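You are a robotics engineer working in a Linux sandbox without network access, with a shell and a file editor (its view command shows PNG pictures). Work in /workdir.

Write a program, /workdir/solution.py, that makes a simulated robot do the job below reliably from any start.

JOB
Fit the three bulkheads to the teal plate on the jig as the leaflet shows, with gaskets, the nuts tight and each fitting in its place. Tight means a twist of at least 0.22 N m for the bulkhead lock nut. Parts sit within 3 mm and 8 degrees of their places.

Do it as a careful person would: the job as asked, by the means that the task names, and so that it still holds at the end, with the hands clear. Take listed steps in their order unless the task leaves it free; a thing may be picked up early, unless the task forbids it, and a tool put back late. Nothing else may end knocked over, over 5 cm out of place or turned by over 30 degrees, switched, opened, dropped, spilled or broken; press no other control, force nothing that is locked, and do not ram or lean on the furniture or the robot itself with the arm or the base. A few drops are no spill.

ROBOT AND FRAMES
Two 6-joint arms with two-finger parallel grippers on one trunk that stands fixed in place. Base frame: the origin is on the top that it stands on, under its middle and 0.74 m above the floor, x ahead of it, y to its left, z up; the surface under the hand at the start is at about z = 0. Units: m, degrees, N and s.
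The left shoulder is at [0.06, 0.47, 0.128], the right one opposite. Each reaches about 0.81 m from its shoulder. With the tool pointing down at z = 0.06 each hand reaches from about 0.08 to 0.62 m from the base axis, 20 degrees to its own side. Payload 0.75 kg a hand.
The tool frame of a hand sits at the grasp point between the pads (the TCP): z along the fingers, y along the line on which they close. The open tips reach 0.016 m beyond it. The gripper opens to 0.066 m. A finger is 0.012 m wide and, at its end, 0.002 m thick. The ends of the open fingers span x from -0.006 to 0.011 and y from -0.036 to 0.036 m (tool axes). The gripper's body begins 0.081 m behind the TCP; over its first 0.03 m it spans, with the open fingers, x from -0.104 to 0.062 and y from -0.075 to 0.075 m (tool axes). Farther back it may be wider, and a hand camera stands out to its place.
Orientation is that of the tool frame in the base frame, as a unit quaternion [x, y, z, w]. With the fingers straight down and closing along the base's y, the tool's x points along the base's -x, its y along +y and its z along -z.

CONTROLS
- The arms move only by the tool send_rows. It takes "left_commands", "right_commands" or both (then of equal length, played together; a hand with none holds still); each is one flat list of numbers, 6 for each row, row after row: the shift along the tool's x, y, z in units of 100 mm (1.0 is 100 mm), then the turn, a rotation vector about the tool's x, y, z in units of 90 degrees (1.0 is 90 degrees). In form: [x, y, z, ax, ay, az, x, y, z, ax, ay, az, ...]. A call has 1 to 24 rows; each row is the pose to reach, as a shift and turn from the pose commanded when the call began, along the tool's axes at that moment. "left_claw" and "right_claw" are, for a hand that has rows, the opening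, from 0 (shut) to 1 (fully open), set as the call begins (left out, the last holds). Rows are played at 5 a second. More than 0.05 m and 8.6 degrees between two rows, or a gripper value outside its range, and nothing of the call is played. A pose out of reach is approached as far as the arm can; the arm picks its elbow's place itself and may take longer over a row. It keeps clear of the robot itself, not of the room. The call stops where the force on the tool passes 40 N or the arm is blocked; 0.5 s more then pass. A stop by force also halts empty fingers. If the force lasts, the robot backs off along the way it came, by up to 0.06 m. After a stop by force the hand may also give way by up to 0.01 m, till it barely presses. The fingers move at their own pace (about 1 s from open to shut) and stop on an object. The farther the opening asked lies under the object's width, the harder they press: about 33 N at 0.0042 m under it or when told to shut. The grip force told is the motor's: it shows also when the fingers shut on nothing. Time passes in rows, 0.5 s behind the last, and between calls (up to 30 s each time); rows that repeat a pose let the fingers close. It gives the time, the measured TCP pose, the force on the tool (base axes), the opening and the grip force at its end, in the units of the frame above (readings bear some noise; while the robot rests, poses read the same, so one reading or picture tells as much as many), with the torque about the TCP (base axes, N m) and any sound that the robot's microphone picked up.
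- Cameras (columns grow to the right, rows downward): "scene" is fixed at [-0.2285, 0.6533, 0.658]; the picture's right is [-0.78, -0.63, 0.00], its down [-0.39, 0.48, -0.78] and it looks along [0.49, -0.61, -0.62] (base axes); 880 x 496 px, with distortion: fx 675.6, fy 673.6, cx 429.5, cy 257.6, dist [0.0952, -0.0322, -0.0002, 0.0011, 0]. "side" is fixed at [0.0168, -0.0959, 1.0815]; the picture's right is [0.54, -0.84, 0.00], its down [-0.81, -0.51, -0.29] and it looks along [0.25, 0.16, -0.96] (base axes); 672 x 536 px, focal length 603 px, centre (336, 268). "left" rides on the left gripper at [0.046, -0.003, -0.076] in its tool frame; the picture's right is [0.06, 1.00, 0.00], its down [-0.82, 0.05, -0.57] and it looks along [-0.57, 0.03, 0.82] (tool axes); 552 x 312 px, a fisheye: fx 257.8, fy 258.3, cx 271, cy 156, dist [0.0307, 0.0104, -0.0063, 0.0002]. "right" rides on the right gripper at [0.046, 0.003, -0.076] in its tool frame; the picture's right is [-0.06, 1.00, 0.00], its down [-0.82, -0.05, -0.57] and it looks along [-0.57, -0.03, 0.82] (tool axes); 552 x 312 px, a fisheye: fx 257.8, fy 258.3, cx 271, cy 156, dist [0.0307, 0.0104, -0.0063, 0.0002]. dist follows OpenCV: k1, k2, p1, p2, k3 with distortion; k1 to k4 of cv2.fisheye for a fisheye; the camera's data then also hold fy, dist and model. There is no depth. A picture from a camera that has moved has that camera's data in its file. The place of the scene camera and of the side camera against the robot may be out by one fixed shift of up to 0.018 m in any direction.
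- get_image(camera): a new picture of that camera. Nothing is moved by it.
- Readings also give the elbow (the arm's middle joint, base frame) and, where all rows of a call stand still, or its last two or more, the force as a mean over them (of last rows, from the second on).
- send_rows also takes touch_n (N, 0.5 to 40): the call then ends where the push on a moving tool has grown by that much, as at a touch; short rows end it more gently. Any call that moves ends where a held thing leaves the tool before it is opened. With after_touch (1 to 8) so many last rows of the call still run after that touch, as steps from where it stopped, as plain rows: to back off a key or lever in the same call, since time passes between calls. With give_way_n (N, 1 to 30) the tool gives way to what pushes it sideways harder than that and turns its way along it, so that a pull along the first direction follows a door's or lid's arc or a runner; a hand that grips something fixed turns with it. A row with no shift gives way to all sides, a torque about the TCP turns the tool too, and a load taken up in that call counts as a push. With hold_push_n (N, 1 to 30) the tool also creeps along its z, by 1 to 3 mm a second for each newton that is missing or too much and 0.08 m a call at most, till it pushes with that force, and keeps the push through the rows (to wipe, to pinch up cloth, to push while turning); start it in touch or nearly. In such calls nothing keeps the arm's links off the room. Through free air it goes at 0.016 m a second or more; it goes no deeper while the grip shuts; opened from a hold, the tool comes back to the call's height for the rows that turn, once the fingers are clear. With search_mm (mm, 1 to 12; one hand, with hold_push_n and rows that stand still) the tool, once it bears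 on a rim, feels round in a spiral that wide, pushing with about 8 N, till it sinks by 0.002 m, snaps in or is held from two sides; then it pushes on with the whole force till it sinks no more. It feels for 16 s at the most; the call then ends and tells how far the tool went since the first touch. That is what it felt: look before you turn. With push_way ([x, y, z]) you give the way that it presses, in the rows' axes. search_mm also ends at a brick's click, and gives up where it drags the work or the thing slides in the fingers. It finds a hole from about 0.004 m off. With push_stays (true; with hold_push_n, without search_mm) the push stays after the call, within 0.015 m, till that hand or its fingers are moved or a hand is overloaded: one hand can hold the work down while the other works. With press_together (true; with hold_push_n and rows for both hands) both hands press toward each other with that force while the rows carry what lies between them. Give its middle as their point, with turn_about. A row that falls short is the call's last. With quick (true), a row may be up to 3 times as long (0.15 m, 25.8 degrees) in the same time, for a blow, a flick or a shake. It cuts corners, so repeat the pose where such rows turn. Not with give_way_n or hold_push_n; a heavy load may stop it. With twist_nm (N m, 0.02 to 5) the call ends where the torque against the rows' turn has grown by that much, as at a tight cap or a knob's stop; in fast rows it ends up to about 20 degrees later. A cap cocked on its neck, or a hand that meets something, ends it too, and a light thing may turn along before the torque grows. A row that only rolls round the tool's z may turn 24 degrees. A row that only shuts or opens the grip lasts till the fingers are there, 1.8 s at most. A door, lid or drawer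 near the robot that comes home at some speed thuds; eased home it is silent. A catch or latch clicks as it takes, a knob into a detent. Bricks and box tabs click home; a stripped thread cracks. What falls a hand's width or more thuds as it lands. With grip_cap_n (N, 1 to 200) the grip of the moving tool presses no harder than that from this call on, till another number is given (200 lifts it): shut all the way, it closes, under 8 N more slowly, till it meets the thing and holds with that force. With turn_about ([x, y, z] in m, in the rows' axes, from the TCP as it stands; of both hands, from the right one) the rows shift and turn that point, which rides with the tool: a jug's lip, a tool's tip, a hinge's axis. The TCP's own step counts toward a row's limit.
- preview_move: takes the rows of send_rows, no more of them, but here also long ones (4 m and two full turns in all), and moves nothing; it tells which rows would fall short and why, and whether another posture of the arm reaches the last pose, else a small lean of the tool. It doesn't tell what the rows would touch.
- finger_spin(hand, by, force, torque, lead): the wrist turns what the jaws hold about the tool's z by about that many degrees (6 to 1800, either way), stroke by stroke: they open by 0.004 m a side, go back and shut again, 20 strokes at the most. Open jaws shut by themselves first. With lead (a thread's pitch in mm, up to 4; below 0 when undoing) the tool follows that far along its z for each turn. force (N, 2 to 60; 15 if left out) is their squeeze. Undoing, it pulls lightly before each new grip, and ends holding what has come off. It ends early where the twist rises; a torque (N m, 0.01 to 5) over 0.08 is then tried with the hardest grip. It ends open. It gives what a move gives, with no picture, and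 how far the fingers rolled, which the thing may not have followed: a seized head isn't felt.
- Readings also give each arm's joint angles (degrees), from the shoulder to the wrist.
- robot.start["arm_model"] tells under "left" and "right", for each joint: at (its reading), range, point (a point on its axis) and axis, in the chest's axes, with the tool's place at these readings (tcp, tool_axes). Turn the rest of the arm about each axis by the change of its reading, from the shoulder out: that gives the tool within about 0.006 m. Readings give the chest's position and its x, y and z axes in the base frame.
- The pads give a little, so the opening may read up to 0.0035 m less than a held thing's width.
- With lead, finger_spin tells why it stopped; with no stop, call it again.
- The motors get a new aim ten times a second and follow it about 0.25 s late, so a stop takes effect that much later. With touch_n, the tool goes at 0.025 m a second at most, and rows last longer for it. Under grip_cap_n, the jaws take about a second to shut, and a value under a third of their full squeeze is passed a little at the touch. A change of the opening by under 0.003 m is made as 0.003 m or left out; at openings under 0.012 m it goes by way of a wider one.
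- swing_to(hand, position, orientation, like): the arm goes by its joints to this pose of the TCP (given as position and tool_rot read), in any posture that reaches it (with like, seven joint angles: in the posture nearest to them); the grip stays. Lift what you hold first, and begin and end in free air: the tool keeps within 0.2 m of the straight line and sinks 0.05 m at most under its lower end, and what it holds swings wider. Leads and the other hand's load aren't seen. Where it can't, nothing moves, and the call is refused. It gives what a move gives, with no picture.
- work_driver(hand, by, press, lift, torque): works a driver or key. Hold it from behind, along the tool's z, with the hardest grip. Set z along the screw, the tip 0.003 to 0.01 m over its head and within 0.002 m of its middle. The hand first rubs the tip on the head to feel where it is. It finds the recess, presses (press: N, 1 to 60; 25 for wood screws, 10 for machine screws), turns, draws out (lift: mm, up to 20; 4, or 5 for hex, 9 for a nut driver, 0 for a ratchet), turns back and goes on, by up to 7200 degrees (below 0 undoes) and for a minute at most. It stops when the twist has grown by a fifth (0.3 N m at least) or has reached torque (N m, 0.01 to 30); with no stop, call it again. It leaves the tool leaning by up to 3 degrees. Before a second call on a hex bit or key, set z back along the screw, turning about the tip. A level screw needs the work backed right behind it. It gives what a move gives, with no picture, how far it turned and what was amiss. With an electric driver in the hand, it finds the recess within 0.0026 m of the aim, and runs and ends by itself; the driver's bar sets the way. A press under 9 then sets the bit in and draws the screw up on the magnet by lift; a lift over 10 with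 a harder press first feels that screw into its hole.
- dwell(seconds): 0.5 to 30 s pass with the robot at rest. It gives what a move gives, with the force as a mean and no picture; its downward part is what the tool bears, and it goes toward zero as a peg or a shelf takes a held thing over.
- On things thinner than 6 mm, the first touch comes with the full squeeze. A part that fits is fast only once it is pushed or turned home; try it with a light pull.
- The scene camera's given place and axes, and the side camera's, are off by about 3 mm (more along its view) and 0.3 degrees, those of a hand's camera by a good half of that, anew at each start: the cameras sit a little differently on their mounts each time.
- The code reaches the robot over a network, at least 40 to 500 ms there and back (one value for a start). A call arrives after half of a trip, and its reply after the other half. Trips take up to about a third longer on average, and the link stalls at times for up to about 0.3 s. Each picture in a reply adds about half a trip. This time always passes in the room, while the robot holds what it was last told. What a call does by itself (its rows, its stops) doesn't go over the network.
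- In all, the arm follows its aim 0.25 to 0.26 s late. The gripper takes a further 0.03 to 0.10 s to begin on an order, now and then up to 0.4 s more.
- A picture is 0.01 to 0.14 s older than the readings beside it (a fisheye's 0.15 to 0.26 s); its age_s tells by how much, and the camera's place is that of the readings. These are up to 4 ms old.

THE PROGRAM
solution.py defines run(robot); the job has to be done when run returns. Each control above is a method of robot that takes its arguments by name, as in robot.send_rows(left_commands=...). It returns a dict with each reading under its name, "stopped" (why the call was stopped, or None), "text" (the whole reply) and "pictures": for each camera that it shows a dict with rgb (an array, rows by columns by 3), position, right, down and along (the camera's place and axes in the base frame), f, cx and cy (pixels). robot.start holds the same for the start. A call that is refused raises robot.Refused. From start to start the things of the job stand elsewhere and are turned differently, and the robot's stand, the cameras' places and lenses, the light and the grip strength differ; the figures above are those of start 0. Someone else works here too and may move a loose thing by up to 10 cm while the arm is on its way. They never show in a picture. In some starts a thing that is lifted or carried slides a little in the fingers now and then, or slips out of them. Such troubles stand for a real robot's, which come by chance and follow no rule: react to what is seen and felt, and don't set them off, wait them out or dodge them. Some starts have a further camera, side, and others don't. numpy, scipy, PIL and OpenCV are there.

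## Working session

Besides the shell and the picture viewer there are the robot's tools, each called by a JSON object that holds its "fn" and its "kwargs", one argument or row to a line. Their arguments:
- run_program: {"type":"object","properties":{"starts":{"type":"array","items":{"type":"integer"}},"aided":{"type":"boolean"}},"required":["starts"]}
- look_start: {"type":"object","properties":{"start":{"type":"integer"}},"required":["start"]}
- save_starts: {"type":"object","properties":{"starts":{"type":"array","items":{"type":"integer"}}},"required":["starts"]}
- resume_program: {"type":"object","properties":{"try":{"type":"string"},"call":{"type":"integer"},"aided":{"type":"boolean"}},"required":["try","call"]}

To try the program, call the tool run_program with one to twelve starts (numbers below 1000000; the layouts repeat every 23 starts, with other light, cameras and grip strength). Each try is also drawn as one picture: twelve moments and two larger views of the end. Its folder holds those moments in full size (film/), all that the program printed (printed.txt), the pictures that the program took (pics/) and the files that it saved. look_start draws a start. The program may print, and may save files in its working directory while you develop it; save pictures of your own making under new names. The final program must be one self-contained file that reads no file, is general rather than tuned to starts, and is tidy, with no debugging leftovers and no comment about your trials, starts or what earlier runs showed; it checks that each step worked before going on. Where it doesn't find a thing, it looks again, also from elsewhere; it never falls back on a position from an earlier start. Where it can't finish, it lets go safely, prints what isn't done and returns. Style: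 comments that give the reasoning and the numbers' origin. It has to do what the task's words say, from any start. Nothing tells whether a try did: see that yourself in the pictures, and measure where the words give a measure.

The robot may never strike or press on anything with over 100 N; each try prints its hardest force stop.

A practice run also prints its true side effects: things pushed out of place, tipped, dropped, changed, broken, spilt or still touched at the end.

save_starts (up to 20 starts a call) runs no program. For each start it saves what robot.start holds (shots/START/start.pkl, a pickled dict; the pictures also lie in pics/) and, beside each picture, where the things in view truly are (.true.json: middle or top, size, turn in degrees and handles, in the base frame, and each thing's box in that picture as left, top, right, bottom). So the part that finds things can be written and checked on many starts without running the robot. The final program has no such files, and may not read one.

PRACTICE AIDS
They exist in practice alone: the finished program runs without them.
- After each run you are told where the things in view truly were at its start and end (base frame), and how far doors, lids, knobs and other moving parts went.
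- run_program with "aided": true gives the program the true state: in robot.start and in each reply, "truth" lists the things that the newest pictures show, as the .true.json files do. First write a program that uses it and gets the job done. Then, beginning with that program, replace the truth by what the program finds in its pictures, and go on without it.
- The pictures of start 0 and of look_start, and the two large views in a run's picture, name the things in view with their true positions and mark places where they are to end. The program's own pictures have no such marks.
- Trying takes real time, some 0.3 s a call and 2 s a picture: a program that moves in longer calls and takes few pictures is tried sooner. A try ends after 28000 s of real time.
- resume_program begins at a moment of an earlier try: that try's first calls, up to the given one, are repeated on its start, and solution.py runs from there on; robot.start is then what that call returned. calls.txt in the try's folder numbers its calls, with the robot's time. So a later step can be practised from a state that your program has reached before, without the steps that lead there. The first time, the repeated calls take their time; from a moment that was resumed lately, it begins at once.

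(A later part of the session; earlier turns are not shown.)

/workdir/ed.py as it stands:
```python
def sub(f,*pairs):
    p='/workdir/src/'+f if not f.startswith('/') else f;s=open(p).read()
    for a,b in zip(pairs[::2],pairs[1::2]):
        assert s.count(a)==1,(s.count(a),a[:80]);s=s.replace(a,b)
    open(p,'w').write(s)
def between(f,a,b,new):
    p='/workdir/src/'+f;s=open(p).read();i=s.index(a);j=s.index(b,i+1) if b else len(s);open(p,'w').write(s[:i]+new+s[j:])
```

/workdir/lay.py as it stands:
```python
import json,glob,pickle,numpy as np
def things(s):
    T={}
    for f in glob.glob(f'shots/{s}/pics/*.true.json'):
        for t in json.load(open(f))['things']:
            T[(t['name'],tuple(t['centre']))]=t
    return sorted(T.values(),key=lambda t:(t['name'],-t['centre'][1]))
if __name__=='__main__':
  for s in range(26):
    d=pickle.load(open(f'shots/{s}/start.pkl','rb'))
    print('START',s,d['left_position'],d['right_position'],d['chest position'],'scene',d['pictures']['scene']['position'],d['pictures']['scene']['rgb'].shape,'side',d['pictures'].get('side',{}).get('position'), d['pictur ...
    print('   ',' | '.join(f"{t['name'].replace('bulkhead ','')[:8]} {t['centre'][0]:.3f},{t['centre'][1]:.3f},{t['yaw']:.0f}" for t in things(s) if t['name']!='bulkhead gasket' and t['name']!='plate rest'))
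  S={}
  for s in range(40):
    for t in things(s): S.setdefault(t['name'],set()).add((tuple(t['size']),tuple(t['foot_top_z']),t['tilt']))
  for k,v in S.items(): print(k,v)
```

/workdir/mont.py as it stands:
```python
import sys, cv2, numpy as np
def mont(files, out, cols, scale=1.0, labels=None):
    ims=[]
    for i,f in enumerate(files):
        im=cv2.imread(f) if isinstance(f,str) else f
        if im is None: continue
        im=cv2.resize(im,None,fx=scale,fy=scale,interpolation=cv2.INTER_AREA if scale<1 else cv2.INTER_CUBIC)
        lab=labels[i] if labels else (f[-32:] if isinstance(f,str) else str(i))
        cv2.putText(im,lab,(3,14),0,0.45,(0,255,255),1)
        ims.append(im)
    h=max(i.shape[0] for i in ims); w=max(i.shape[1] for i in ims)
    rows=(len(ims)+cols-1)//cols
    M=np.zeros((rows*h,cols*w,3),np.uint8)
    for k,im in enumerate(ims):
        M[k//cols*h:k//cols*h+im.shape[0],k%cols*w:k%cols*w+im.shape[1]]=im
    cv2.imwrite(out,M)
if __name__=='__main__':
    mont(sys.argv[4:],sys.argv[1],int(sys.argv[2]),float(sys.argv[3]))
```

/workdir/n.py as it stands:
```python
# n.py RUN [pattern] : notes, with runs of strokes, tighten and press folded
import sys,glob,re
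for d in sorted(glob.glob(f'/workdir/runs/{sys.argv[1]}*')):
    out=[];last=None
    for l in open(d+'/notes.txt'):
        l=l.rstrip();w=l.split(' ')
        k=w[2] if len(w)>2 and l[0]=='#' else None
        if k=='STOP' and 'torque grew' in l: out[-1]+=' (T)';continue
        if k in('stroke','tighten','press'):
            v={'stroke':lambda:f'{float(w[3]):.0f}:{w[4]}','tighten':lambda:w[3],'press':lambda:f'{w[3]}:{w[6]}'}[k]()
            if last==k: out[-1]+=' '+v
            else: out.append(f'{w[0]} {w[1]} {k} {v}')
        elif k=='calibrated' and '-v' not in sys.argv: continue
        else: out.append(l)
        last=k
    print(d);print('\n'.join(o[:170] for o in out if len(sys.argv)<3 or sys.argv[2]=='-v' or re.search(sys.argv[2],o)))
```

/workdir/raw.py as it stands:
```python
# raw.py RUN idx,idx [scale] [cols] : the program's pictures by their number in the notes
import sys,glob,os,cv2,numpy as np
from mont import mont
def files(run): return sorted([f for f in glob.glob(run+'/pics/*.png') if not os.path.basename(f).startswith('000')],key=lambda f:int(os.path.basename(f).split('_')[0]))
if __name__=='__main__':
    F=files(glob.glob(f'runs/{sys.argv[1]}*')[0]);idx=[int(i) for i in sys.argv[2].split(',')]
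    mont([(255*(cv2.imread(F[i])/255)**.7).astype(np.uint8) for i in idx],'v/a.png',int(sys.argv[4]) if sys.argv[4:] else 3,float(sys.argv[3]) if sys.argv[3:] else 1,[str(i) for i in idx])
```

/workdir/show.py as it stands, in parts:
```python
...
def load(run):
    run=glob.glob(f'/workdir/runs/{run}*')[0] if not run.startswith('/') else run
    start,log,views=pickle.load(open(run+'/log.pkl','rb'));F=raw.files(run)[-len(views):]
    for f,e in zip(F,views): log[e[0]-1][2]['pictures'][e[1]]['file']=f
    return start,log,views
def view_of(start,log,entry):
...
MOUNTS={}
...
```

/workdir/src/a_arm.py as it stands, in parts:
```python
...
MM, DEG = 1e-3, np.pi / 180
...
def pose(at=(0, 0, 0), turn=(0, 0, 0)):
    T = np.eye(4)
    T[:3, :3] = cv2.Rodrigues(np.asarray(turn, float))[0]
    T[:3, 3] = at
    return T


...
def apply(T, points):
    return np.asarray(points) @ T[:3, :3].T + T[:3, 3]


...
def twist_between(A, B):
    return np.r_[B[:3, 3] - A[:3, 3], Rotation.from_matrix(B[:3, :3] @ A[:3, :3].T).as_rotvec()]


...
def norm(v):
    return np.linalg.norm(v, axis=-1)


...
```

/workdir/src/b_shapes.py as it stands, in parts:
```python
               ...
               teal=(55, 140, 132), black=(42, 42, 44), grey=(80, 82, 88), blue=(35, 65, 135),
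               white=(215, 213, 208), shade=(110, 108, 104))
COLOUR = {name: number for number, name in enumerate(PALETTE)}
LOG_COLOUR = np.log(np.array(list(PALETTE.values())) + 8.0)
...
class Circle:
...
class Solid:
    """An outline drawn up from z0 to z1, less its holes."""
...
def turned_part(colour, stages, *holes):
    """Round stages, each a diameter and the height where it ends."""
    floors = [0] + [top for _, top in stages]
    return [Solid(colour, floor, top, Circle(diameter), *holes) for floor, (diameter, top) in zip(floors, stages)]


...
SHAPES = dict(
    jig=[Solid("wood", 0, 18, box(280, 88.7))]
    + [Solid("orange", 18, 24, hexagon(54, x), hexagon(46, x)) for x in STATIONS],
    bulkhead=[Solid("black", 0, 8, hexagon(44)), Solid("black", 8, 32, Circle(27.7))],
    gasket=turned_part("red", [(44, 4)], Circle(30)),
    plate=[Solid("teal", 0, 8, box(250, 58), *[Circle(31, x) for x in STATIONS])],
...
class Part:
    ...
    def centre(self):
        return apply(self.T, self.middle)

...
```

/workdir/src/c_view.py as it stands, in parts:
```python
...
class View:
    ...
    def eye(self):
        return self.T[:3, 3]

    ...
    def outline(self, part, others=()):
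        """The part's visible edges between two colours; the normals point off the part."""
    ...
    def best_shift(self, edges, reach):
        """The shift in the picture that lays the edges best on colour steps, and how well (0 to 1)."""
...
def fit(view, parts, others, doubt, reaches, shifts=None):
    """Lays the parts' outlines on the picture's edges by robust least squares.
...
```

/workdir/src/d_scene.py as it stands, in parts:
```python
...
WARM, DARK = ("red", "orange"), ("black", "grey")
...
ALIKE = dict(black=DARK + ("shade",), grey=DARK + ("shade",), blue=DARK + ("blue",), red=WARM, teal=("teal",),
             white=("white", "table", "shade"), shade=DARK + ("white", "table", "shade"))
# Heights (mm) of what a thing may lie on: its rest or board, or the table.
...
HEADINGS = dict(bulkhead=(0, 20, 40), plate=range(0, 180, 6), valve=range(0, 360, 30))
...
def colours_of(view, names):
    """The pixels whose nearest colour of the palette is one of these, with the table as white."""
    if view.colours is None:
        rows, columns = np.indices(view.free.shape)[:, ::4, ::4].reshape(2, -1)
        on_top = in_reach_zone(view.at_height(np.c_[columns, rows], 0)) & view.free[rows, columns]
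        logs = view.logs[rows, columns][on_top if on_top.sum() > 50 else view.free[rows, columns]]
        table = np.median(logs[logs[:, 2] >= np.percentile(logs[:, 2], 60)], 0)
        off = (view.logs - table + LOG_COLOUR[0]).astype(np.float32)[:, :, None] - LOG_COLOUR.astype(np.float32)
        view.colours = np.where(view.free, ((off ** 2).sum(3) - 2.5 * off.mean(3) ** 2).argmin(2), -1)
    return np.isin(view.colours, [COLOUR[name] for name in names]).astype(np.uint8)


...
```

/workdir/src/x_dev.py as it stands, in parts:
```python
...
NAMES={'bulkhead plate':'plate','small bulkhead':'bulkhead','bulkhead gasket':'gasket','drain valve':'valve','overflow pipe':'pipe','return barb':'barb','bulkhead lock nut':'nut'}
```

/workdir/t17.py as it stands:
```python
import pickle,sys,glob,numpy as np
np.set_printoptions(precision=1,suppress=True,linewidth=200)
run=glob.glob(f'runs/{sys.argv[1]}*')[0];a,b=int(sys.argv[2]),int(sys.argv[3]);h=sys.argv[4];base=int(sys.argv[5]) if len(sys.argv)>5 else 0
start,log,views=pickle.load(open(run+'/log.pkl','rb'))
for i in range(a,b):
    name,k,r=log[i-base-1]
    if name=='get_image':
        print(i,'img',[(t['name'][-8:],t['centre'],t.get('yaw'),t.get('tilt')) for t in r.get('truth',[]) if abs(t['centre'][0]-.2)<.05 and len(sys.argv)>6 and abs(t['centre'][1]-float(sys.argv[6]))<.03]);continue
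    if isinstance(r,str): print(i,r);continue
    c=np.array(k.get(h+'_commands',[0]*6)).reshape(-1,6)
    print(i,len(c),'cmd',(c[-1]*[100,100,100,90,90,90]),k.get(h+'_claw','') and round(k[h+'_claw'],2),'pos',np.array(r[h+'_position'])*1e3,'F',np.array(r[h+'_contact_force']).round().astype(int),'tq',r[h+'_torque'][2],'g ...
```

View /workdir/v/a.png

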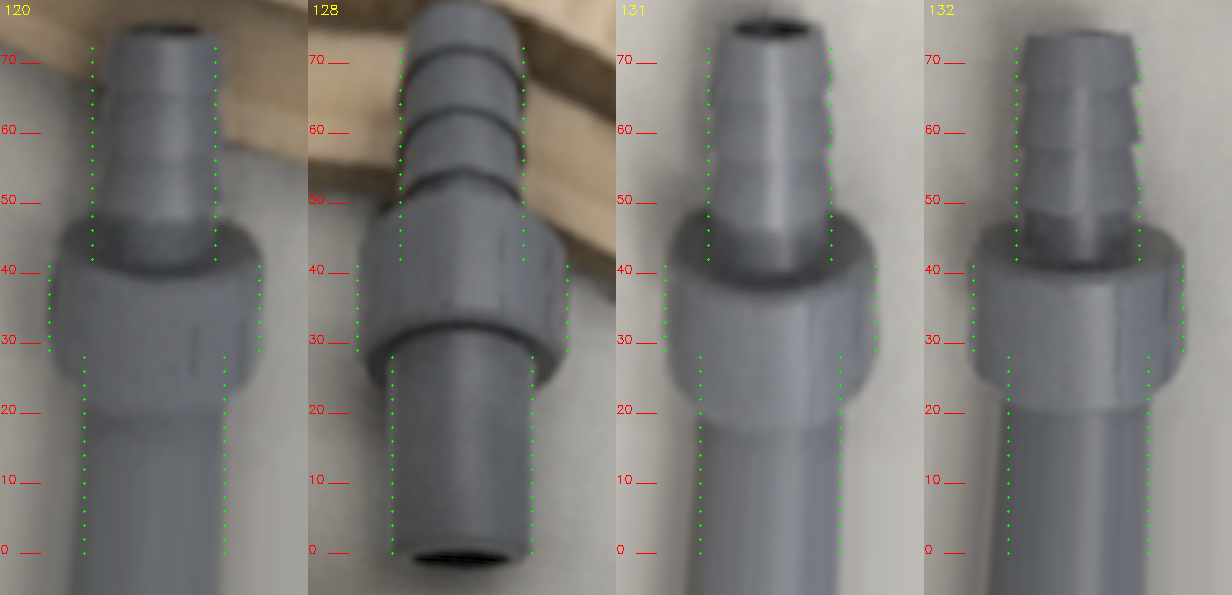

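```bash
cd /workdir && cat > t21.py <<'E'
import sys,glob,re
# press sequences by step
for d in sorted(glob.glob(f'/workdir/runs/{sys.argv[1]}*'),key=lambda d:int(d.split('start')[1])):
    step='';seq=[];out=[]
    for l in open(d+'/notes.txt'):
        w=l.replace('[',' ').replace(']',' ').split()
        if len(w)<3 or l[0]!='#': continue
        if w[2]=='==': step=w[3][:3]+w[4]
        elif w[2]=='press': seq.append(f'{w[3]}:{w[6]}({float(w[12]):.0f})')
        elif w[2]=='STOP' and 'force' in l: seq.append('STOP')
        elif w[2] in('inserted','pushed','firmly','set'):
            if re.search(sys.argv[2],step+w[2]): out.append(f'{step} {w[2][:3]} '+' '.join(seq))
            seq=[]
    print(d.split('start')[1],'\n   '.join(out[:int(sys.argv[3]) if sys.argv[3:] else 99]))
E
python t21.py 028 '(bar|pip|val).(ins)' 7
```

```text
0 bar2 ins 0:20.5(2) 0:15.9(1) 0:11.6(-1) 0:7.6(-4) 0:3.6(-1) 0:0.2(2)
   pip1 ins 0:19.9(-2) 0:16.2(-1) 0:12.6(-2) 0:8.2(-1) 0:3.9(-1) 0:0.6(-1)
   val0 ins 0:19.5(0) 0:14.6(-4) 0:9.5(-3) 0:4.5(0) 0:0.1(-3)
2 bar2 ins 0:20.6(2) 0:15.8(0) 0:14.5(8) 5:14.4(10)
   bar2 ins 0:20.3(-3) 0:16.1(-4) 0:14.5(0) 5:14.5(9) 10:14.0(18)
   bar2 ins 0:18.2(-2) 0:14.0(-3) 0:14.0(6) 5:13.7(6) 10:13.5(13) 15:13.3(25)
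   bar2 ins 0:20.5(-2) 0:16.8(-0) 0:16.8(3) 5:16.7(11) 10:16.5(16) 15:16.2(19) 20:13.5(22) STOP
   bar2 ins 0:17.4(-1) 0:15.4(6) 5:15.3(15)
   bar2 ins 0:19.3(0) 0:15.5(3) 0:15.4(4) 5:12.9(11) 10:12.7(16)
   bar2 ins 0:17.9(-4) 0:12.6(-0) 0:12.7(8) 5:12.5(4) 10:12.4(16) 15:12.1(14)
3 bar2 ins 0:22.0(-2) 0:18.1(-1) 0:13.8(2) 0:10.6(-3) 0:7.8(-1) 0:3.2(-3) 0:0.1(2)
   pip1 ins 0:20.9(0) 0:16.8(2) 0:12.7(-3) 0:8.9(-2) 0:5.1(2) 0:1.7(2) 0:1.2(3) 5:1.3(5)
   val0 ins 0:19.4(2) 0:13.0(3) 0:8.3(1) 0:1.2(-2) 0:1.2(4) 5:1.2(11)
4 bar2 ins 0:20.6(0) 0:15.9(-1) 0:10.4(-3) 0:6.3(1) 0:1.2(0) 0:-0.8(-2)
   pip1 ins 0:20.3(-5) 0:15.4(-4) 0:10.8(-3) 0:6.1(-4) 0:1.2(-0) 0:0.3(-4)
   val0 ins 0:27.0(8) 5:26.7(10)
   val0 ins 0:19.8(-3) 0:13.4(-3) 0:7.0(-3) 0:1.0(-2) 0:-0.7(-4)
   val0 ins 0:22.0(-5) 0:19.2(-3) 0:16.7(-7) 0:11.2(-6) 0:6.5(1) 0:2.3(-4) 0:-0.5(5)
5 bar2 ins 0:21.0(-0) 0:16.7(0) 0:14.2(-1) 5:14.0(7)
   bar2 ins 0:19.5(-0) 0:14.0(2) 0:13.8(3) 5:13.9(10) 10:7.9(2) 10:-3.0(2)
   pip1 ins 0:20.7(1) 0:14.1(-1) 0:9.8(-2) 0:4.3(-1) 0:0.2(0)
   val0 ins 0:20.0(-0) 0:15.1(-4) 0:10.3(-4) 0:5.6(2) 0:1.0(3) 0:1.1(1) 5:1.1(9)
   val0 ins 0:19.3(1) 0:14.3(-0) 0:8.6(-1) 0:3.6(2) 0:0.9(4) 0:0.9(-2) 5:0.7(10)
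   val0 ins 0:17.8(-1) 0:10.7(-4) 0:4.1(-2) 0:1.3(3) 0:1.3(-2) 5:1.2(6)
   val0 ins 0:18.6(-4) 0:10.4(-6) 0:3.6(-7) 0:0.9(1) 0:0.7(3)
6 bar2 ins 0:20.9(-2) 0:17.0(-1) 0:12.1(-1) 0:6.1(-4) 0:1.9(-2) 0:-0.2(1)
   pip1 ins 0:19.7(-4) 0:15.0(-2) 0:10.2(2) 0:6.2(0) 0:1.9(1) 0:0.8(6) 5:0.8(7)
   val0 ins 0:19.9(2) 0:16.8(0) 0:10.4(1) 0:4.3(-1) 0:1.5(8) 0:1.2(-4) 5:1.1(-4)
7 
8 
9 bar2 ins 0:20.7(-2) 0:16.0(-3) 0:12.6(-1) 0:9.4(-4) 0:6.4(-4) 0:2.6(-3) 0:-0.5(-1)
   pip1 ins 0:19.5(-1) 0:15.9(-3) 0:10.4(-4) 0:5.4(-2) 0:-0.2(-4)
   val0 ins 0:17.2(1) 0:11.6(-3) 0:7.5(-3) 0:2.4(-5) 0:-0.3(-1)
10 bar2 ins 0:21.3(-3) 0:16.6(-2) 0:15.1(7) 5:14.8(12)
   bar2 ins 0:20.9(-3) 0:16.6(-2) 0:16.2(5) 5:16.1(11) 10:15.9(16)
   bar2 ins 0:21.6(-1) 0:16.5(-1) 0:13.8(2) 0:10.4(-1) 0:5.7(-2) 0:0.2(-3)
   pip1 ins 0:20.8(-1) 0:16.6(1) 0:12.5(-3) 0:8.8(-4) 0:4.4(-3) 0:0.5(-4)
   val0 ins 0:20.8(-0) 0:16.9(-3) 0:16.5(4) 5:16.6(4)
   val0 ins 0:22.7(0) 0:19.2(-4) 0:16.4(-1) 0:16.0(3) 5:16.1(5) 10:16.1(12)
   val0 ins 0:22.3(1) 0:17.8(-5) 0:16.6(-1) 5:16.5(9) 10:16.5(12) 15:16.5(18)
11 bar2 ins 0:19.7(0) 0:13.7(1) 0:9.3(3) 0:9.2(4) 5:9.2(10)
   pip1 ins 0:23.5(-5) 5:15.4(-2) 5:8.9(3) 5:4.5(7) 5:4.2(5)
   val0 ins 0:22.7(0) 0:19.1(-2) 0:18.9(1) 5:18.5(12)
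   val0 ins 0:19.9(-2) 0:16.1(1) 0:11.9(-1) 0:7.2(-4) 0:2.7(-2) 0:2.4(2) 5:2.4(12) 10:2.3(16)
13 bar2 ins 0:22.6(-4) 0:18.4(-4) 0:16.0(2) 5:6.4(-4) 5:-0.1(9)
   pip1 ins 0:19.2(-2) 0:16.0(-2) 0:11.1(3) 0:6.6(-3) 0:3.5(-4) 0:1.8(-2) 5:0.4(4)
   val0 ins 0:20.0(-2) 0:15.7(-2) 0:10.8(-1) 0:6.6(-3) 0:0.5(-2)
   val0 ins 0:18.4(-2) 0:11.6(-2) 0:5.2(-4) 0:0.6(-3)
   val0 ins 0:19.0(-1) 0:13.3(-4) 0:7.9(-2) 0:2.3(-3) 0:0.1(-3)
```

```bash
cd /workdir && python n.py 028_start10 -v | grep -A42 '== valve' | cut -c1-150; python show.py 028_start10 182,183,184,185,186,197 1.6 3 130,0,410,240 g
```

```text
#893 p176 == valve 0
#893 p176 take valve right True 1.82 [0.357 -0.393 -0.013] h54/l0 [0.208 0.030 0.032] h149/l0
#895 p177 closely
#895 p177 LOST valve [0.358 -0.385 0.031]
#895 p177 take valve right True 1.82 [0.351 -0.381 0.005] h55/l0 [0.208 0.030 0.032] h149/l0
#897 p178 closely ('valve', np.float64(0.57)) [-0.2 1.0 -0.6]
#899 p179 closely ('valve', np.float64(0.58)) [0.1 0.1 -1.2]
#905 p179 gripped valve 27.20 24.30 [-0.3 0.3 -0.5]
#907 p180 hold 0.28 0.47 [-2.5 -1.1 1.9 0.8 -0.9 1.8]
#907 p180 to spot [0.105 0.045 0.000] h62/l1
#913 p181 press 0:14.4 0:13.9
#915 p181 set down 1.88
#917 p181 take valve left True 1.96 [0.105 0.045 0.000] h-120/l0 [0.208 0.030 0.032] h-31/l0
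#923 p182 closely ('valve', np.float64(0.7)) [0.4 0.8 -0.5]
#925 p183 closely ('valve', np.float64(0.54)) [0.3 -0.8 -0.5]
#928 p183 gripped valve 27.20 24.00 [0.3 0.8 -2.3]
#930 p184 hold 0.43 0.45 [0.6 0.5 0.2 -0.3 1.0 -0.8]
#933 p185 calibrated [0.195 -0.435 -0.147]
#933 p185 line up 0.79 0.37 [-1.0 -0.5 -21.5 -0.1 0.2 -0.0]
#938 p186 calibrated [0.246 -0.389 -0.048]
#938 p186 line up 0.76 0.37 [-0.4 -0.2 -0.4 -0.2 -0.3 -0.1]
#939 p186 press 0:20.8 0:16.9 0:16.5 5:16.6
#943 p186 inserted 16.55
#945 p187 calibrated [0.1 -0.2 -0.3]
#945 p187 line up 0.75 0.23 [-0.5 -0.1 -20.9 -0.0 0.1 0.2]
#956 p188 calibrated [0.1 -0.2 -0.2]
#956 p188 line up 0.72 0.23 [-0.3 -0.2 -1.3 -0.2 -0.0 0.0]
#957 p188 press 0:22.7 0:19.2 0:16.4 0:16.0 5:16.1 10:16.1
#963 p188 inserted 16.15
#965 p189 calibrated [0.101 -0.168 -0.087]
#965 p189 line up 0.78 0.21 [0.3 -0.8 -20.5 -0.2 -0.0 0.0]
#971 p190 calibrated [-0.007 -0.130 -0.021]
#971 p190 line up 0.73 0.21 [0.2 -0.1 -0.7 -0.2 -0.1 0.1]
#972 p190 press 0:22.3 0:17.8 0:16.6 5:16.5 10:16.5 15:16.5
#978 p190 inserted 16.52
#980 p191 calibrated [-0.1 -0.2 -0.2]
#980 p191 line up 0.74 0.20 [0.1 0.7 -21.6 0.1 -0.0 0.1]
#987 p192 calibrated [0.126 0.095 -0.094]
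#987 p192 line up 0.71 0.20 [0.1 -0.6 0.6 -0.6 -0.0 -0.2]
#997 p193 calibrated [-0.056 -0.248 -0.082]
#997 p193 line up 0.76 0.20 [0.1 0.8 -0.7 -0.7 -0.1 -0.1]
#1010 p194 calibrated [0.177 0.036 -0.090]
#1010 p194 line up 0.75 0.20 [-0.8 -0.7 0.1 -0.9 0.0 -0.0]
```

View /workdir/v/a.png

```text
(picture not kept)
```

```bash
cd /workdir && cat dev.py | head -60 && python un.py 028_start10 196,197 valve; cp v/a.png v/b.png; python n.py 026_start9 | grep -i -E 'valve|hold' | head -20 | cut -c1-140;  python n.py 028_start2 | grep -A60 '== valve' | grep -E 'valve|hold|placed' | cut -c1-140
```

```text
import pickle,types,time,glob,sys,numpy as np,cv2
from mont import mont
from lay import things
np.set_printoptions(precision=2,suppress=True,linewidth=180)
NAMES={'bulkhead plate':'plate','small bulkhead':'bulkhead','bulkhead gasket':'gasket','drain valve':'valve','overflow pipe':'pipe','return barb':'barb','bulkhead lock nut':'nut','bulkhead leaflet':'leaflet','gasket board':'gboard','fitting board':'fboard','plate rest':'rest'}
def truth(s):
    T={(t['name'],tuple(np.round(t['centre'],2))):t for t in things(s%23)+(things(s%23+23) if s%23+23<40 else [])}
    return [(NAMES[t['name']],np.array(t['centre']),t) for t in T.values() if t['name'] in NAMES]
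def source(): return ''.join(open(f).read() for f in sorted(glob.glob('/workdir/src/[a-h]_*.py')))
def bgr(view): return np.clip(255*view.light**(1/2.2),0,255).astype(np.uint8)[...,::-1].copy()
def draw(view,parts,others=None,scale=1,text=True):
    im=cv2.resize(bgr(view),None,fx=scale,fy=scale,interpolation=cv2.INTER_CUBIC)
    for p in parts:
        e=view.outline(p,parts if others is None else others)
        for u in e['pixel']: cv2.circle(im,tuple((((u+.5)*scale-.5)*16).astype(int)),10,(0,255,0),-1,cv2.LINE_AA,4)
        if len(e) and text: cv2.putText(im,f'{p.kind[:3]}{p.score:.2f}',tuple((e['pixel'].mean(0)*scale+[8,0]).astype(int)),0,.4,(255,0,255),1)
    return im
196 [0.2  0.03 0.08] [-0. -0.  1.] [([0.2, 0.035, 0.076], 0, [0.036, 0.052, 0.088])]
197 [0.2  0.03 0.08] [-0. -0.  1.] [([0.2, 0.035, 0.076], 0, [0.036, 0.052, 0.088])]
#988 p168 == valve 0
#988 p168 take valve right False 1.94 [0.231 -0.264 0.002] h64/l0 [0.105 0.030 0.000] h75/l0
#990 p169 closely ('valve', np.float64(0.54)) [-1.4 -0.3 -3.0]
#992 p170 closely ('valve', np.float64(0.49)) [0.170 0.182 -0.099]
#995 p170 gripped valve 27.40 33.10 [-0.8 -0.8 -2.5]
#997 p171 hold 0.36 0.34 [-1.9 0.1 -1.2 -0.1 -1.5 0.2]
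#1006 p172 take valve left True 1.95 [0.105 0.030 0.000] h-30/l0 [0.204 0.081 0.032] h-151/l0
#1012 p173 LOST valve [0.109 0.023 0.044]
#1017 p175 seen ['valve'] 0
#1023 p178 take valve right False -1.08 [0.114 0.034 0.032] h102/l10 [0.117 -0.096 0.040] h12/l10
#1028 p179 LOST valve [0.123 -0.008 0.020]
#1032 p181 seen ['valve'] 0
#1038 p184 seen ['valve'] 0
#1082 p202 TROUBLE found no valve that can be taken
#1126 p220 TROUBLE found no valve that can be taken
#1168 p238 seen ['valve'] 0
#1209 p256 take valve left False -0.72 [0.110 0.029 0.032] h-67/l5 [0.122 0.049 0.031] h113/l5
#1213 p257 closely ('valve', np.float64(0.47)) [-4.2 1.6 -2.3]
#1215 p258 closely ('valve', np.float64(0.42)) [-0.0 -1.8 -2.1]
#1221 p258 gripped valve 18.20 33.30 [-1.1 -0.7 -0.4]
#1232 p260 take valve left False 0.53 [0.106 0.087 0.013] h-90/l3 [0.390 0.030 0.000] h-120/l55
#1235 p261 closely ('valve', np.float64(0.66)) [0.1 -6.3 -2.8]
#1237 p262 closely ('valve', np.float64(0.7)) [-0.1 0.2 -0.3]
#1254 p262 gripped valve 27.90 33.50 [-0.9 0.8 -0.4]
#1256 p263 hold 0.35 0.50 [-0.9 -0.5 -0.1 0.0 -0.0 -0.4]
#1266 p264 take valve left True 1.68 [0.390 0.030 0.000] h30/l0 [0.205 0.081 0.032] h-31/l0
#1271 p265 closely ('valve', np.float64(0.73)) [3.2 0.6 0.9]
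#1273 p266 closely ('valve', np.float64(0.62)) [-0.2 0.2 -0.9]
#1284 p266 gripped valve 27.20 32.80 [0.6 -1.0 -1.7]
#1286 p267 hold 0.53 0.55 [0.1 0.1 -0.4 0.1 -0.1 -0.2]
#1311 p270 placed valve 0.73 [0.7 -0.7 0.7 -1.0 -1.2 -0.5]
#1311 p270 TRUE valve [0.2, 0.085, 0.076] tilt 0 yaw -90.0Traceback (most recent call last):
  File "/workdir/n.py", line 5, in <module>
    for l in open(d+'/notes.txt'):
             ~~~~^^^^^^^^^^^^^^^^
FileNotFoundError: [Errno 2] No such file or directory: '/workdir/runs/026_start9/notes.txt'
```

```bash
cd /workdir && python un.py 028_start2 257,258,261,262 valve; python n.py 028_start2 -v | grep -E ' p17[0-3] ' | cut -c1-150
```

```text
257 [ 0.13 -0.01  0.03] [ 0.48 -0.87  0.1 ] [([0.131, -0.006, 0.027], 54, [0.036, 0.052, 0.088])]
258 [ 0.13 -0.01  0.03] [ 0.48 -0.83  0.27] [([0.131, -0.006, 0.027], 54, [0.036, 0.052, 0.088])]
261 [0.1  0.04 0.03] [-0.02 -0.8   0.6 ] [([0.109, 0.042, 0.027], 54, [0.036, 0.052, 0.088])]
262 [0.1  0.04 0.03] [-0.02 -0.8   0.6 ] [([0.109, 0.042, 0.027], 54, [0.036, 0.052, 0.088])]
#992 p170 closely ('valve', np.float64(0.49)) [0.170 0.182 -0.099]
#995 p170 gripped valve 27.40 33.10 [-0.8 -0.8 -2.5]
#997 p171 hold 0.36 0.34 [-1.9 0.1 -1.2 -0.1 -1.5 0.2]
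#997 p171 to spot [0.105 0.030 0.000] h105/l1
#1002 p172 press 0:12.5 0:12.8
#1004 p172 set down 0.76
#1006 p172 take valve left True 1.95 [0.105 0.030 0.000] h-30/l0 [0.204 0.081 0.032] h-151/l0
#1012 p173 closely
#1012 p173 LOST valve [0.109 0.023 0.044]
```

View /workdir/v/a.png

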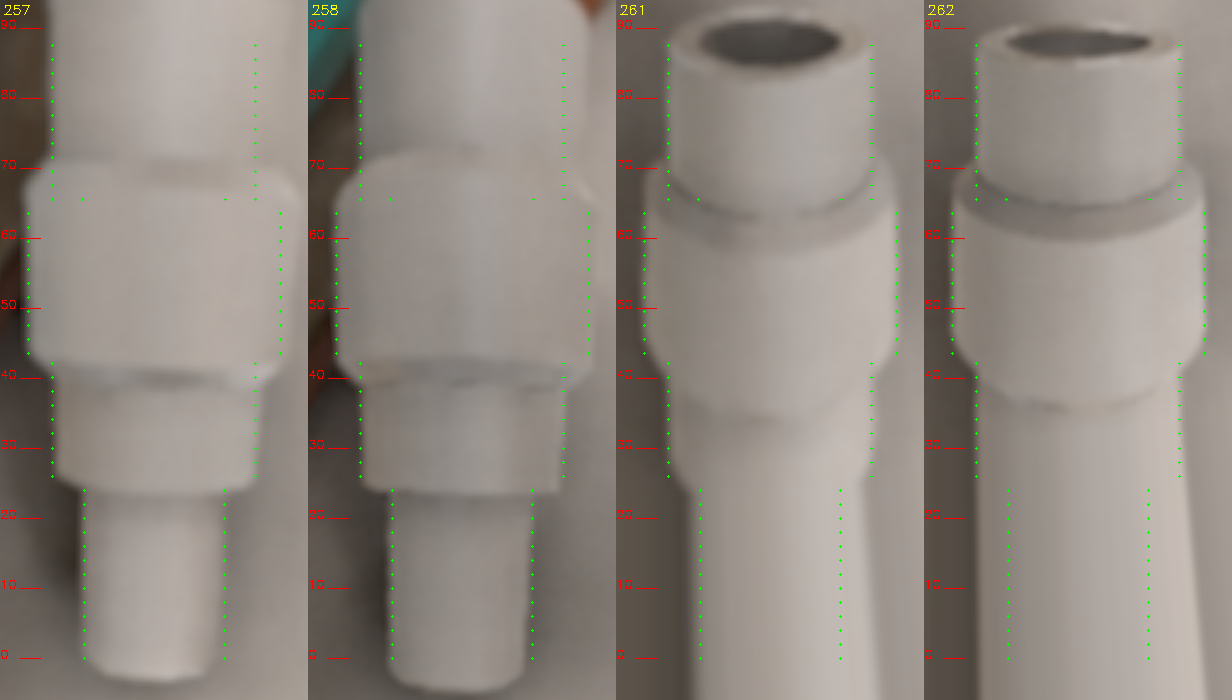

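```bash
cd /workdir && python t17.py 028_start2 998 1007 right; python t17.py 028_start2 1007 1013 left; python - <<'E'
import pickle
s,log,v=pickle.load(open('runs/028_start2/log.pkl','rb'))
for i in (171,172,173,174):
    print(i,v[i][0],[(t['centre'],t.get('tilt'),t.get('yaw')) for t in log[v[i][0]-1][2]['truth'] if 'valve' in t['name']])
E
python show.py 028_start2 170,171,172,173 1.2 2 - g
```

```text
998 3 cmd [ -0.   -0.  -24.5   0.1   0.    0.2]  pos [ 236.7 -252.2  140. ] F [-1  0 -4] tq -0.02 gap 27.4 
999 21 cmd [-221.2  239.3   32.2   -1.8    0.4  -40.2]  pos [100.6  41.7 109.2] F [-1  3 -2] tq 0.05 gap 27.4 
1000 img []
1001 5 cmd [ 0.2 -0.1 17.2 -0.  -0.  -0. ]  pos [100.6  43.1  93.2] F [ 0 -3 -2] tq 0.05 gap 27.4 
1002 3 cmd [ 0.1  0.   6.5  0.  -0.   0. ]  pos [100.6  44.5  87.2] F [ -2 -10  -4] tq -0.04 gap 27.4 
1003 3 cmd [ 0.1  0.   6.   0.  -0.   0. ]  pos [100.7  45.7  87.5] F [ 1 14  9] tq -0.02 gap 27.4 
1004 3 cmd [-1.5 -1.  -5.3  0.2 -0.3 -0.3]  pos [100.8  45.7  87.6] F [ 0 -1 -2] tq 0.0 gap 27.4 
1005 3 cmd [ 0. -0.  0. -0. -0. -0.] 0.6 pos [100.9  45.8  87.8] F [ 1 -1 -3] tq -0.01 gap 39.3 
1006 7 cmd [ -1.1  -0.2 -31.3   0.1   0.   -0.1]  pos [100.6  44.1 118.7] F [-1  2  1] tq -0.03 gap 39.3 
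1007 1 cmd [0 0 0 0 0 0]  pos [298.3 505.5 251.7] F [0 0 0] tq 0.0 gap 65.9 
1008 1 cmd [0 0 0 0 0 0]  pos [298.3 505.5 251.7] F [ 0 -1  0] tq 0.0 gap 65.9 
1009 1 cmd [0 0 0 0 0 0]  pos [298.3 505.5 251.7] F [1 1 1] tq 0.0 gap 65.9 
1010 14 cmd [ 197.4 -258.9  -15.9    2.8   -1.6   28.2] 1.0 pos [112.8 236.9 253.5] F [ 0  2 -3] tq -0.04 gap 65.9 
1011 13 cmd [ -90.4 -189.7   95.7    0.9   -0.7    2.2] 1.0 pos [113.   27.4 151.6] F [ 1 -7  2] tq -0.02 gap 65.9 
1012 img []
171 997 [([0.237, -0.271, 0.074], 0, -12.0)]
172 1000 [([0.114, 0.022, 0.067], 2, 28.0)]
173 1012 [([0.131, -0.006, 0.027], 54, 29.0)]
174 1014 [([0.131, -0.006, 0.027], 54, 29.0)]
```

View /workdir/v/a.png

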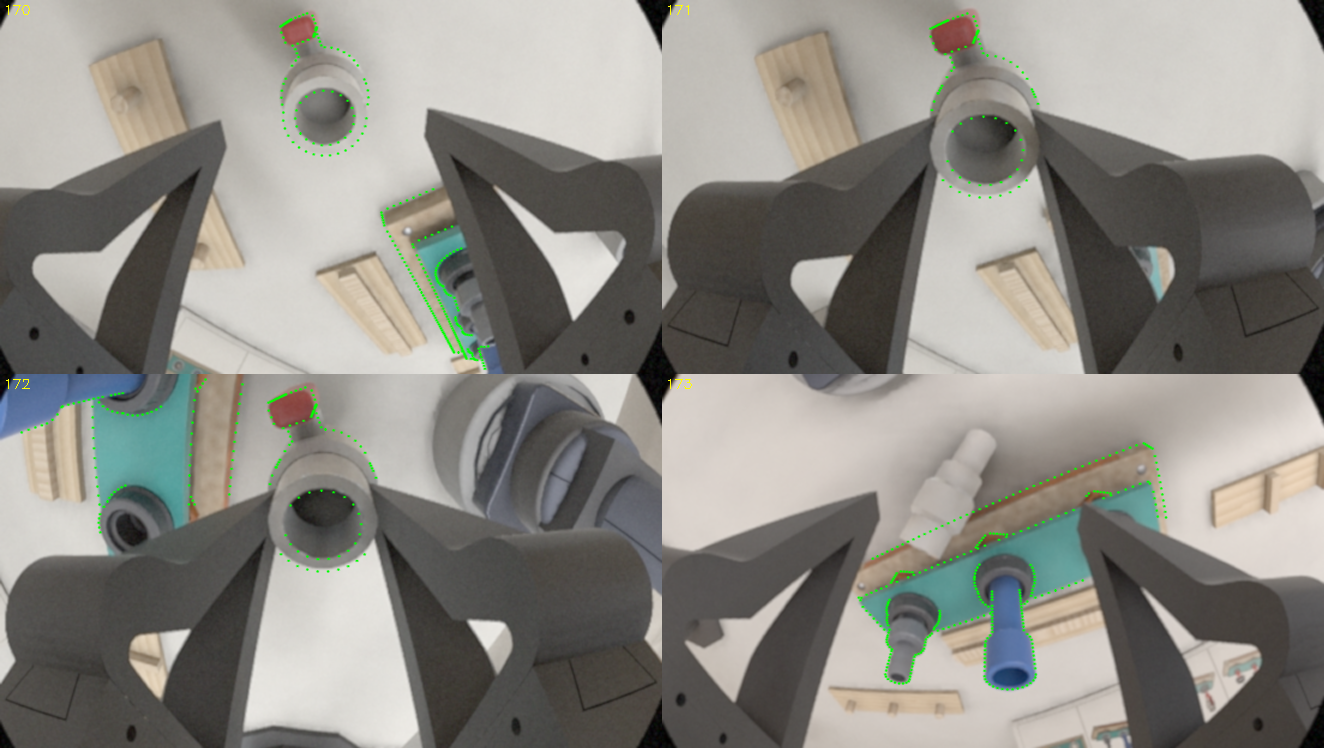

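```bash
cd /workdir && cat > tv.py <<'E'
# tv.py RUN idx,.. name : truth in those pictures
import pickle,sys,glob
s,log,v=pickle.load(open(glob.glob(f'runs/{sys.argv[1]}*')[0]+'/log.pkl','rb'))
for i in map(int,sys.argv[2].split(',')):
    print(i,v[i][0],[(t['centre'],t.get('tilt'),t.get('yaw')) for t in log[v[i][0]-1][2]['truth'] if t['name'].endswith(sys.argv[3])])
E
python tv.py 028_start5 218,219,225,226,232,233 valve; python show.py 028_start5 218,219,225,226 2.4 2 170,10,400,200 g
```

```text
218 1032 [([0.207, 0.142, 0.076], 0, -171.0)]
219 1034 [([0.207, 0.142, 0.076], 0, -171.0)]
225 1076 [([0.209, 0.143, 0.076], 0, 178.0)]
226 1078 [([0.209, 0.143, 0.076], 0, 178.0)]
232 1132 [([0.209, 0.142, 0.076], 0, 172.0)]
233 1134 [([0.209, 0.142, 0.076], 0, 172.0)]
```

View /workdir/v/a.png

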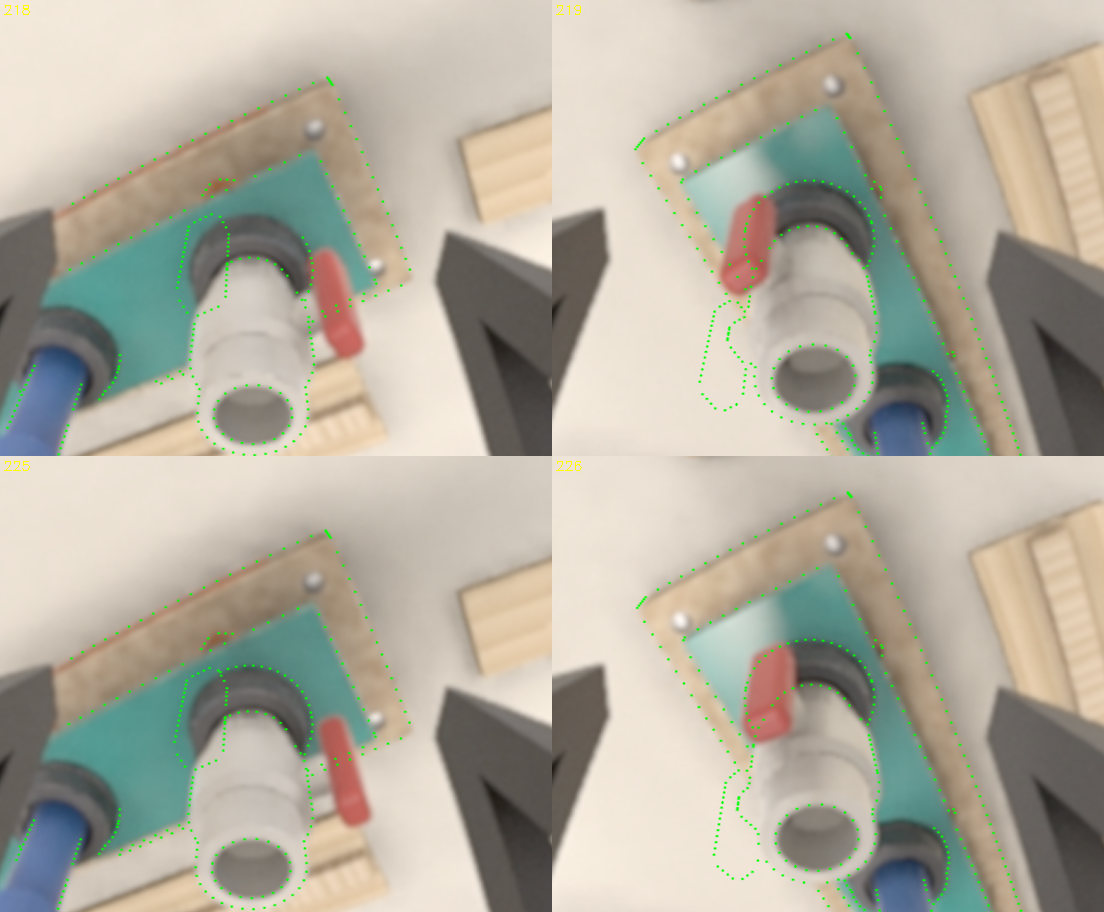

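```bash
cd /workdir && cat > sf.py <<'E'
# joint shape fit
from show import *
import re
def dataset(runs,kind,what=('closely','hold','placed'),most=48):
    D=[]
    for d in sorted(glob.glob(f'/workdir/runs/{runs}*')):
        start,log,views=load(d);step='';seen={w:0 for w in what}
        for l in open(d+'/notes.txt'):
            w=l.split()
            if len(w)<3 or l[0]!='#': continue
            if w[2]=='==': step=w[3]
            if step==kind and w[2] in what and seen[w[2]]<2:
                i=int(w[1][1:]);v,parts=view_of(start,log,views[i])
                T=[t for t in v.truth if NAMES.get(t['name'])==kind];P=[p for p in parts if p.kind==kind]
                if not T or not P: continue
                p=min(P,key=lambda p:norm(p.centre()-v.T@[0,0,.11,1][:4] [:4] if 0 else p.centre()-apply(v.T,.11*Z)));t=min(T,key=lambda t:norm(t['centre']-p.centre()))
                if t.get('tilt',0)>1 or norm((t['centre']-p.centre())[:2])>.012: continue
                yaw=(t['yaw']-90)*DEG if kind=='valve' else np.arctan2(p.T[1,0],p.T[0,0])
                p.T=pose(np.r_[p.T[:2,3],t['centre'][2]-t['size'][2]/2],yaw*Z);seen[w[2]]+=1
                v.logs=v.logs.astype(np.float32);D.append((d.split('start')[1],i,w[2],v,v.T.copy(),p.T.copy(),[q for q in parts if q is not p and norm(q.centre()-p.centre())<.2]))
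        MOUNTS.clear()
    return D[::max(1,round(len(D)/most))]
def evaluate(D,kind,solids,show=False,zs=.7,first=False):
    SHAPES[kind]=solids;out=[]
    for k,(s,i,w,v,VT,PT,others) in enumerate(D):
        v.T=VT.copy();p=Part(kind,PT.copy());e=v.outline(p,others)
        if len(e)<15: out.append([0]*7);continue
        fit(v,[p],others,block_diag(1e-12*np.eye(6),np.diag(np.array([5*MM,5*MM,zs*MM,.4*DEG,.4*DEG,(3 if kind in HEADINGS else .01)*DEG])**2)),(5,3,2) if first else (3,2),[v.best_shift(e,12)[0]] if first else None)
        tw=twist_between(PT,p.T);out.append([p.score,*(tw/np.repeat([MM,DEG],3))])
        if first: PT[:2,3]=p.T[:2,3]
        if show: print(s,i,w,np.array(out[-1]))
    return np.array(out)
def descend(D,kind,make,P,steps=(1,.5,.25),fixed=()):
    best=evaluate(D,kind,make(**P),first=True)[:,0].mean();print('start',best)
    for st in steps:
        best=evaluate(D,kind,make(**P),first=True);best=evaluate(D,kind,make(**P))[:,0].mean()
        for k in P:
            if k in fixed: continue
            for sg in (1,-1):
                moved=False
                while True:
                    Q={**P,k:round(P[k]+sg*st*(2 if k[0]=='z' else 1),2)};s=evaluate(D,kind,make(**Q))[:,0].mean()
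                    if s>best+.002: best,P,moved=s,Q,True
                    else: break
                if moved: break
        print(round(best,3),P,flush=True)
    return P
E
python - <<'E'
import re
from ed import sub
sub('b_shapes.py','''               white=(215, 213, 208), shade=(110, 108, 104))''','''               white=(215, 213, 208), shade=(110, 108, 104), bore=(36, 38, 44))''')
sub('d_scene.py','''[:, :, None] - LOG_COLOUR.astype(np.float32)''','''[:, :, None] - LOG_COLOUR[:COLOUR["bore"]].astype(np.float32)''',
 '''white=("white", "table", "shade"), shade=DARK''','''bore=DARK + ("blue",), white=("white", "table", "shade"), shade=DARK''')
E
cat > t22.py <<'E'
from sf import *
D=dataset('028','barb');print(len(D))
old=SHAPES['barb']
r=evaluate(D,'barb',old,first=True);print('old',r.mean(0),r.std(0))
def make(foot,zc0,collar,zc1,wide,zw,tip,bore):
    return turned_part("grey",[(foot,zc0),(collar,zc1),(wide,zw),(tip,73)])+[Solid("bore",73,73.1,Circle(bore))]
P=descend(D,'barb',make,dict(foot=20,zc0=27,collar=29.5,zc1=43,wide=17.3,zw=66,tip=15,bore=11.5))
r=evaluate(D,'barb',make(**P),zs=5);print('free z',r.mean(0),r.std(0))
for w in('closely','hold','placed'): m=[d[2]==w for d in D];print(w,r[m].mean(0),r[m].std(0))
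E
time python t22.py
```

```text
39
old [ 0.59 -0.73 -0.86 -0.22  0.26 -0.18  0.  ] [0.18 1.17 1.54 0.3  0.43 0.36 0.  ]
start 0.6804755517992862
0.692 {'foot': 21, 'zc0': 29, 'collar': 29.5, 'zc1': 43, 'wide': 18.3, 'zw': 66, 'tip': 16, 'bore': 11.5}
0.72 {'foot': 20.5, 'zc0': 29, 'collar': 30.0, 'zc1': 43, 'wide': 18.3, 'zw': 67.0, 'tip': 16, 'bore': 11.5}
0.744 {'foot': 20.5, 'zc0': 29.5, 'collar': 30.0, 'zc1': 43, 'wide': 18.3, 'zw': 67.0, 'tip': 16, 'bore': 11.75}
free z [ 0.75  0.07  0.18 -0.6   0.08 -0.09 -0.  ] [0.2  0.4  0.53 1.87 0.35 0.29 0.  ]
closely [ 0.68  0.12  0.22 -1.39  0.15 -0.11 -0.  ] [0.26 0.49 0.59 2.1  0.39 0.3  0.  ]
hold [ 0.83 -0.2  -0.09  0.96  0.11 -0.04 -0.  ] [0.06 0.11 0.15 0.81 0.38 0.38 0.  ]
placed [ 0.8   0.24  0.34 -0.44 -0.1  -0.11  0.  ] [0.06 0.16 0.52 0.84 0.13 0.11 0.  ]
real	0m25.263s
user	0m23.952s
sys	0m0.466s
```

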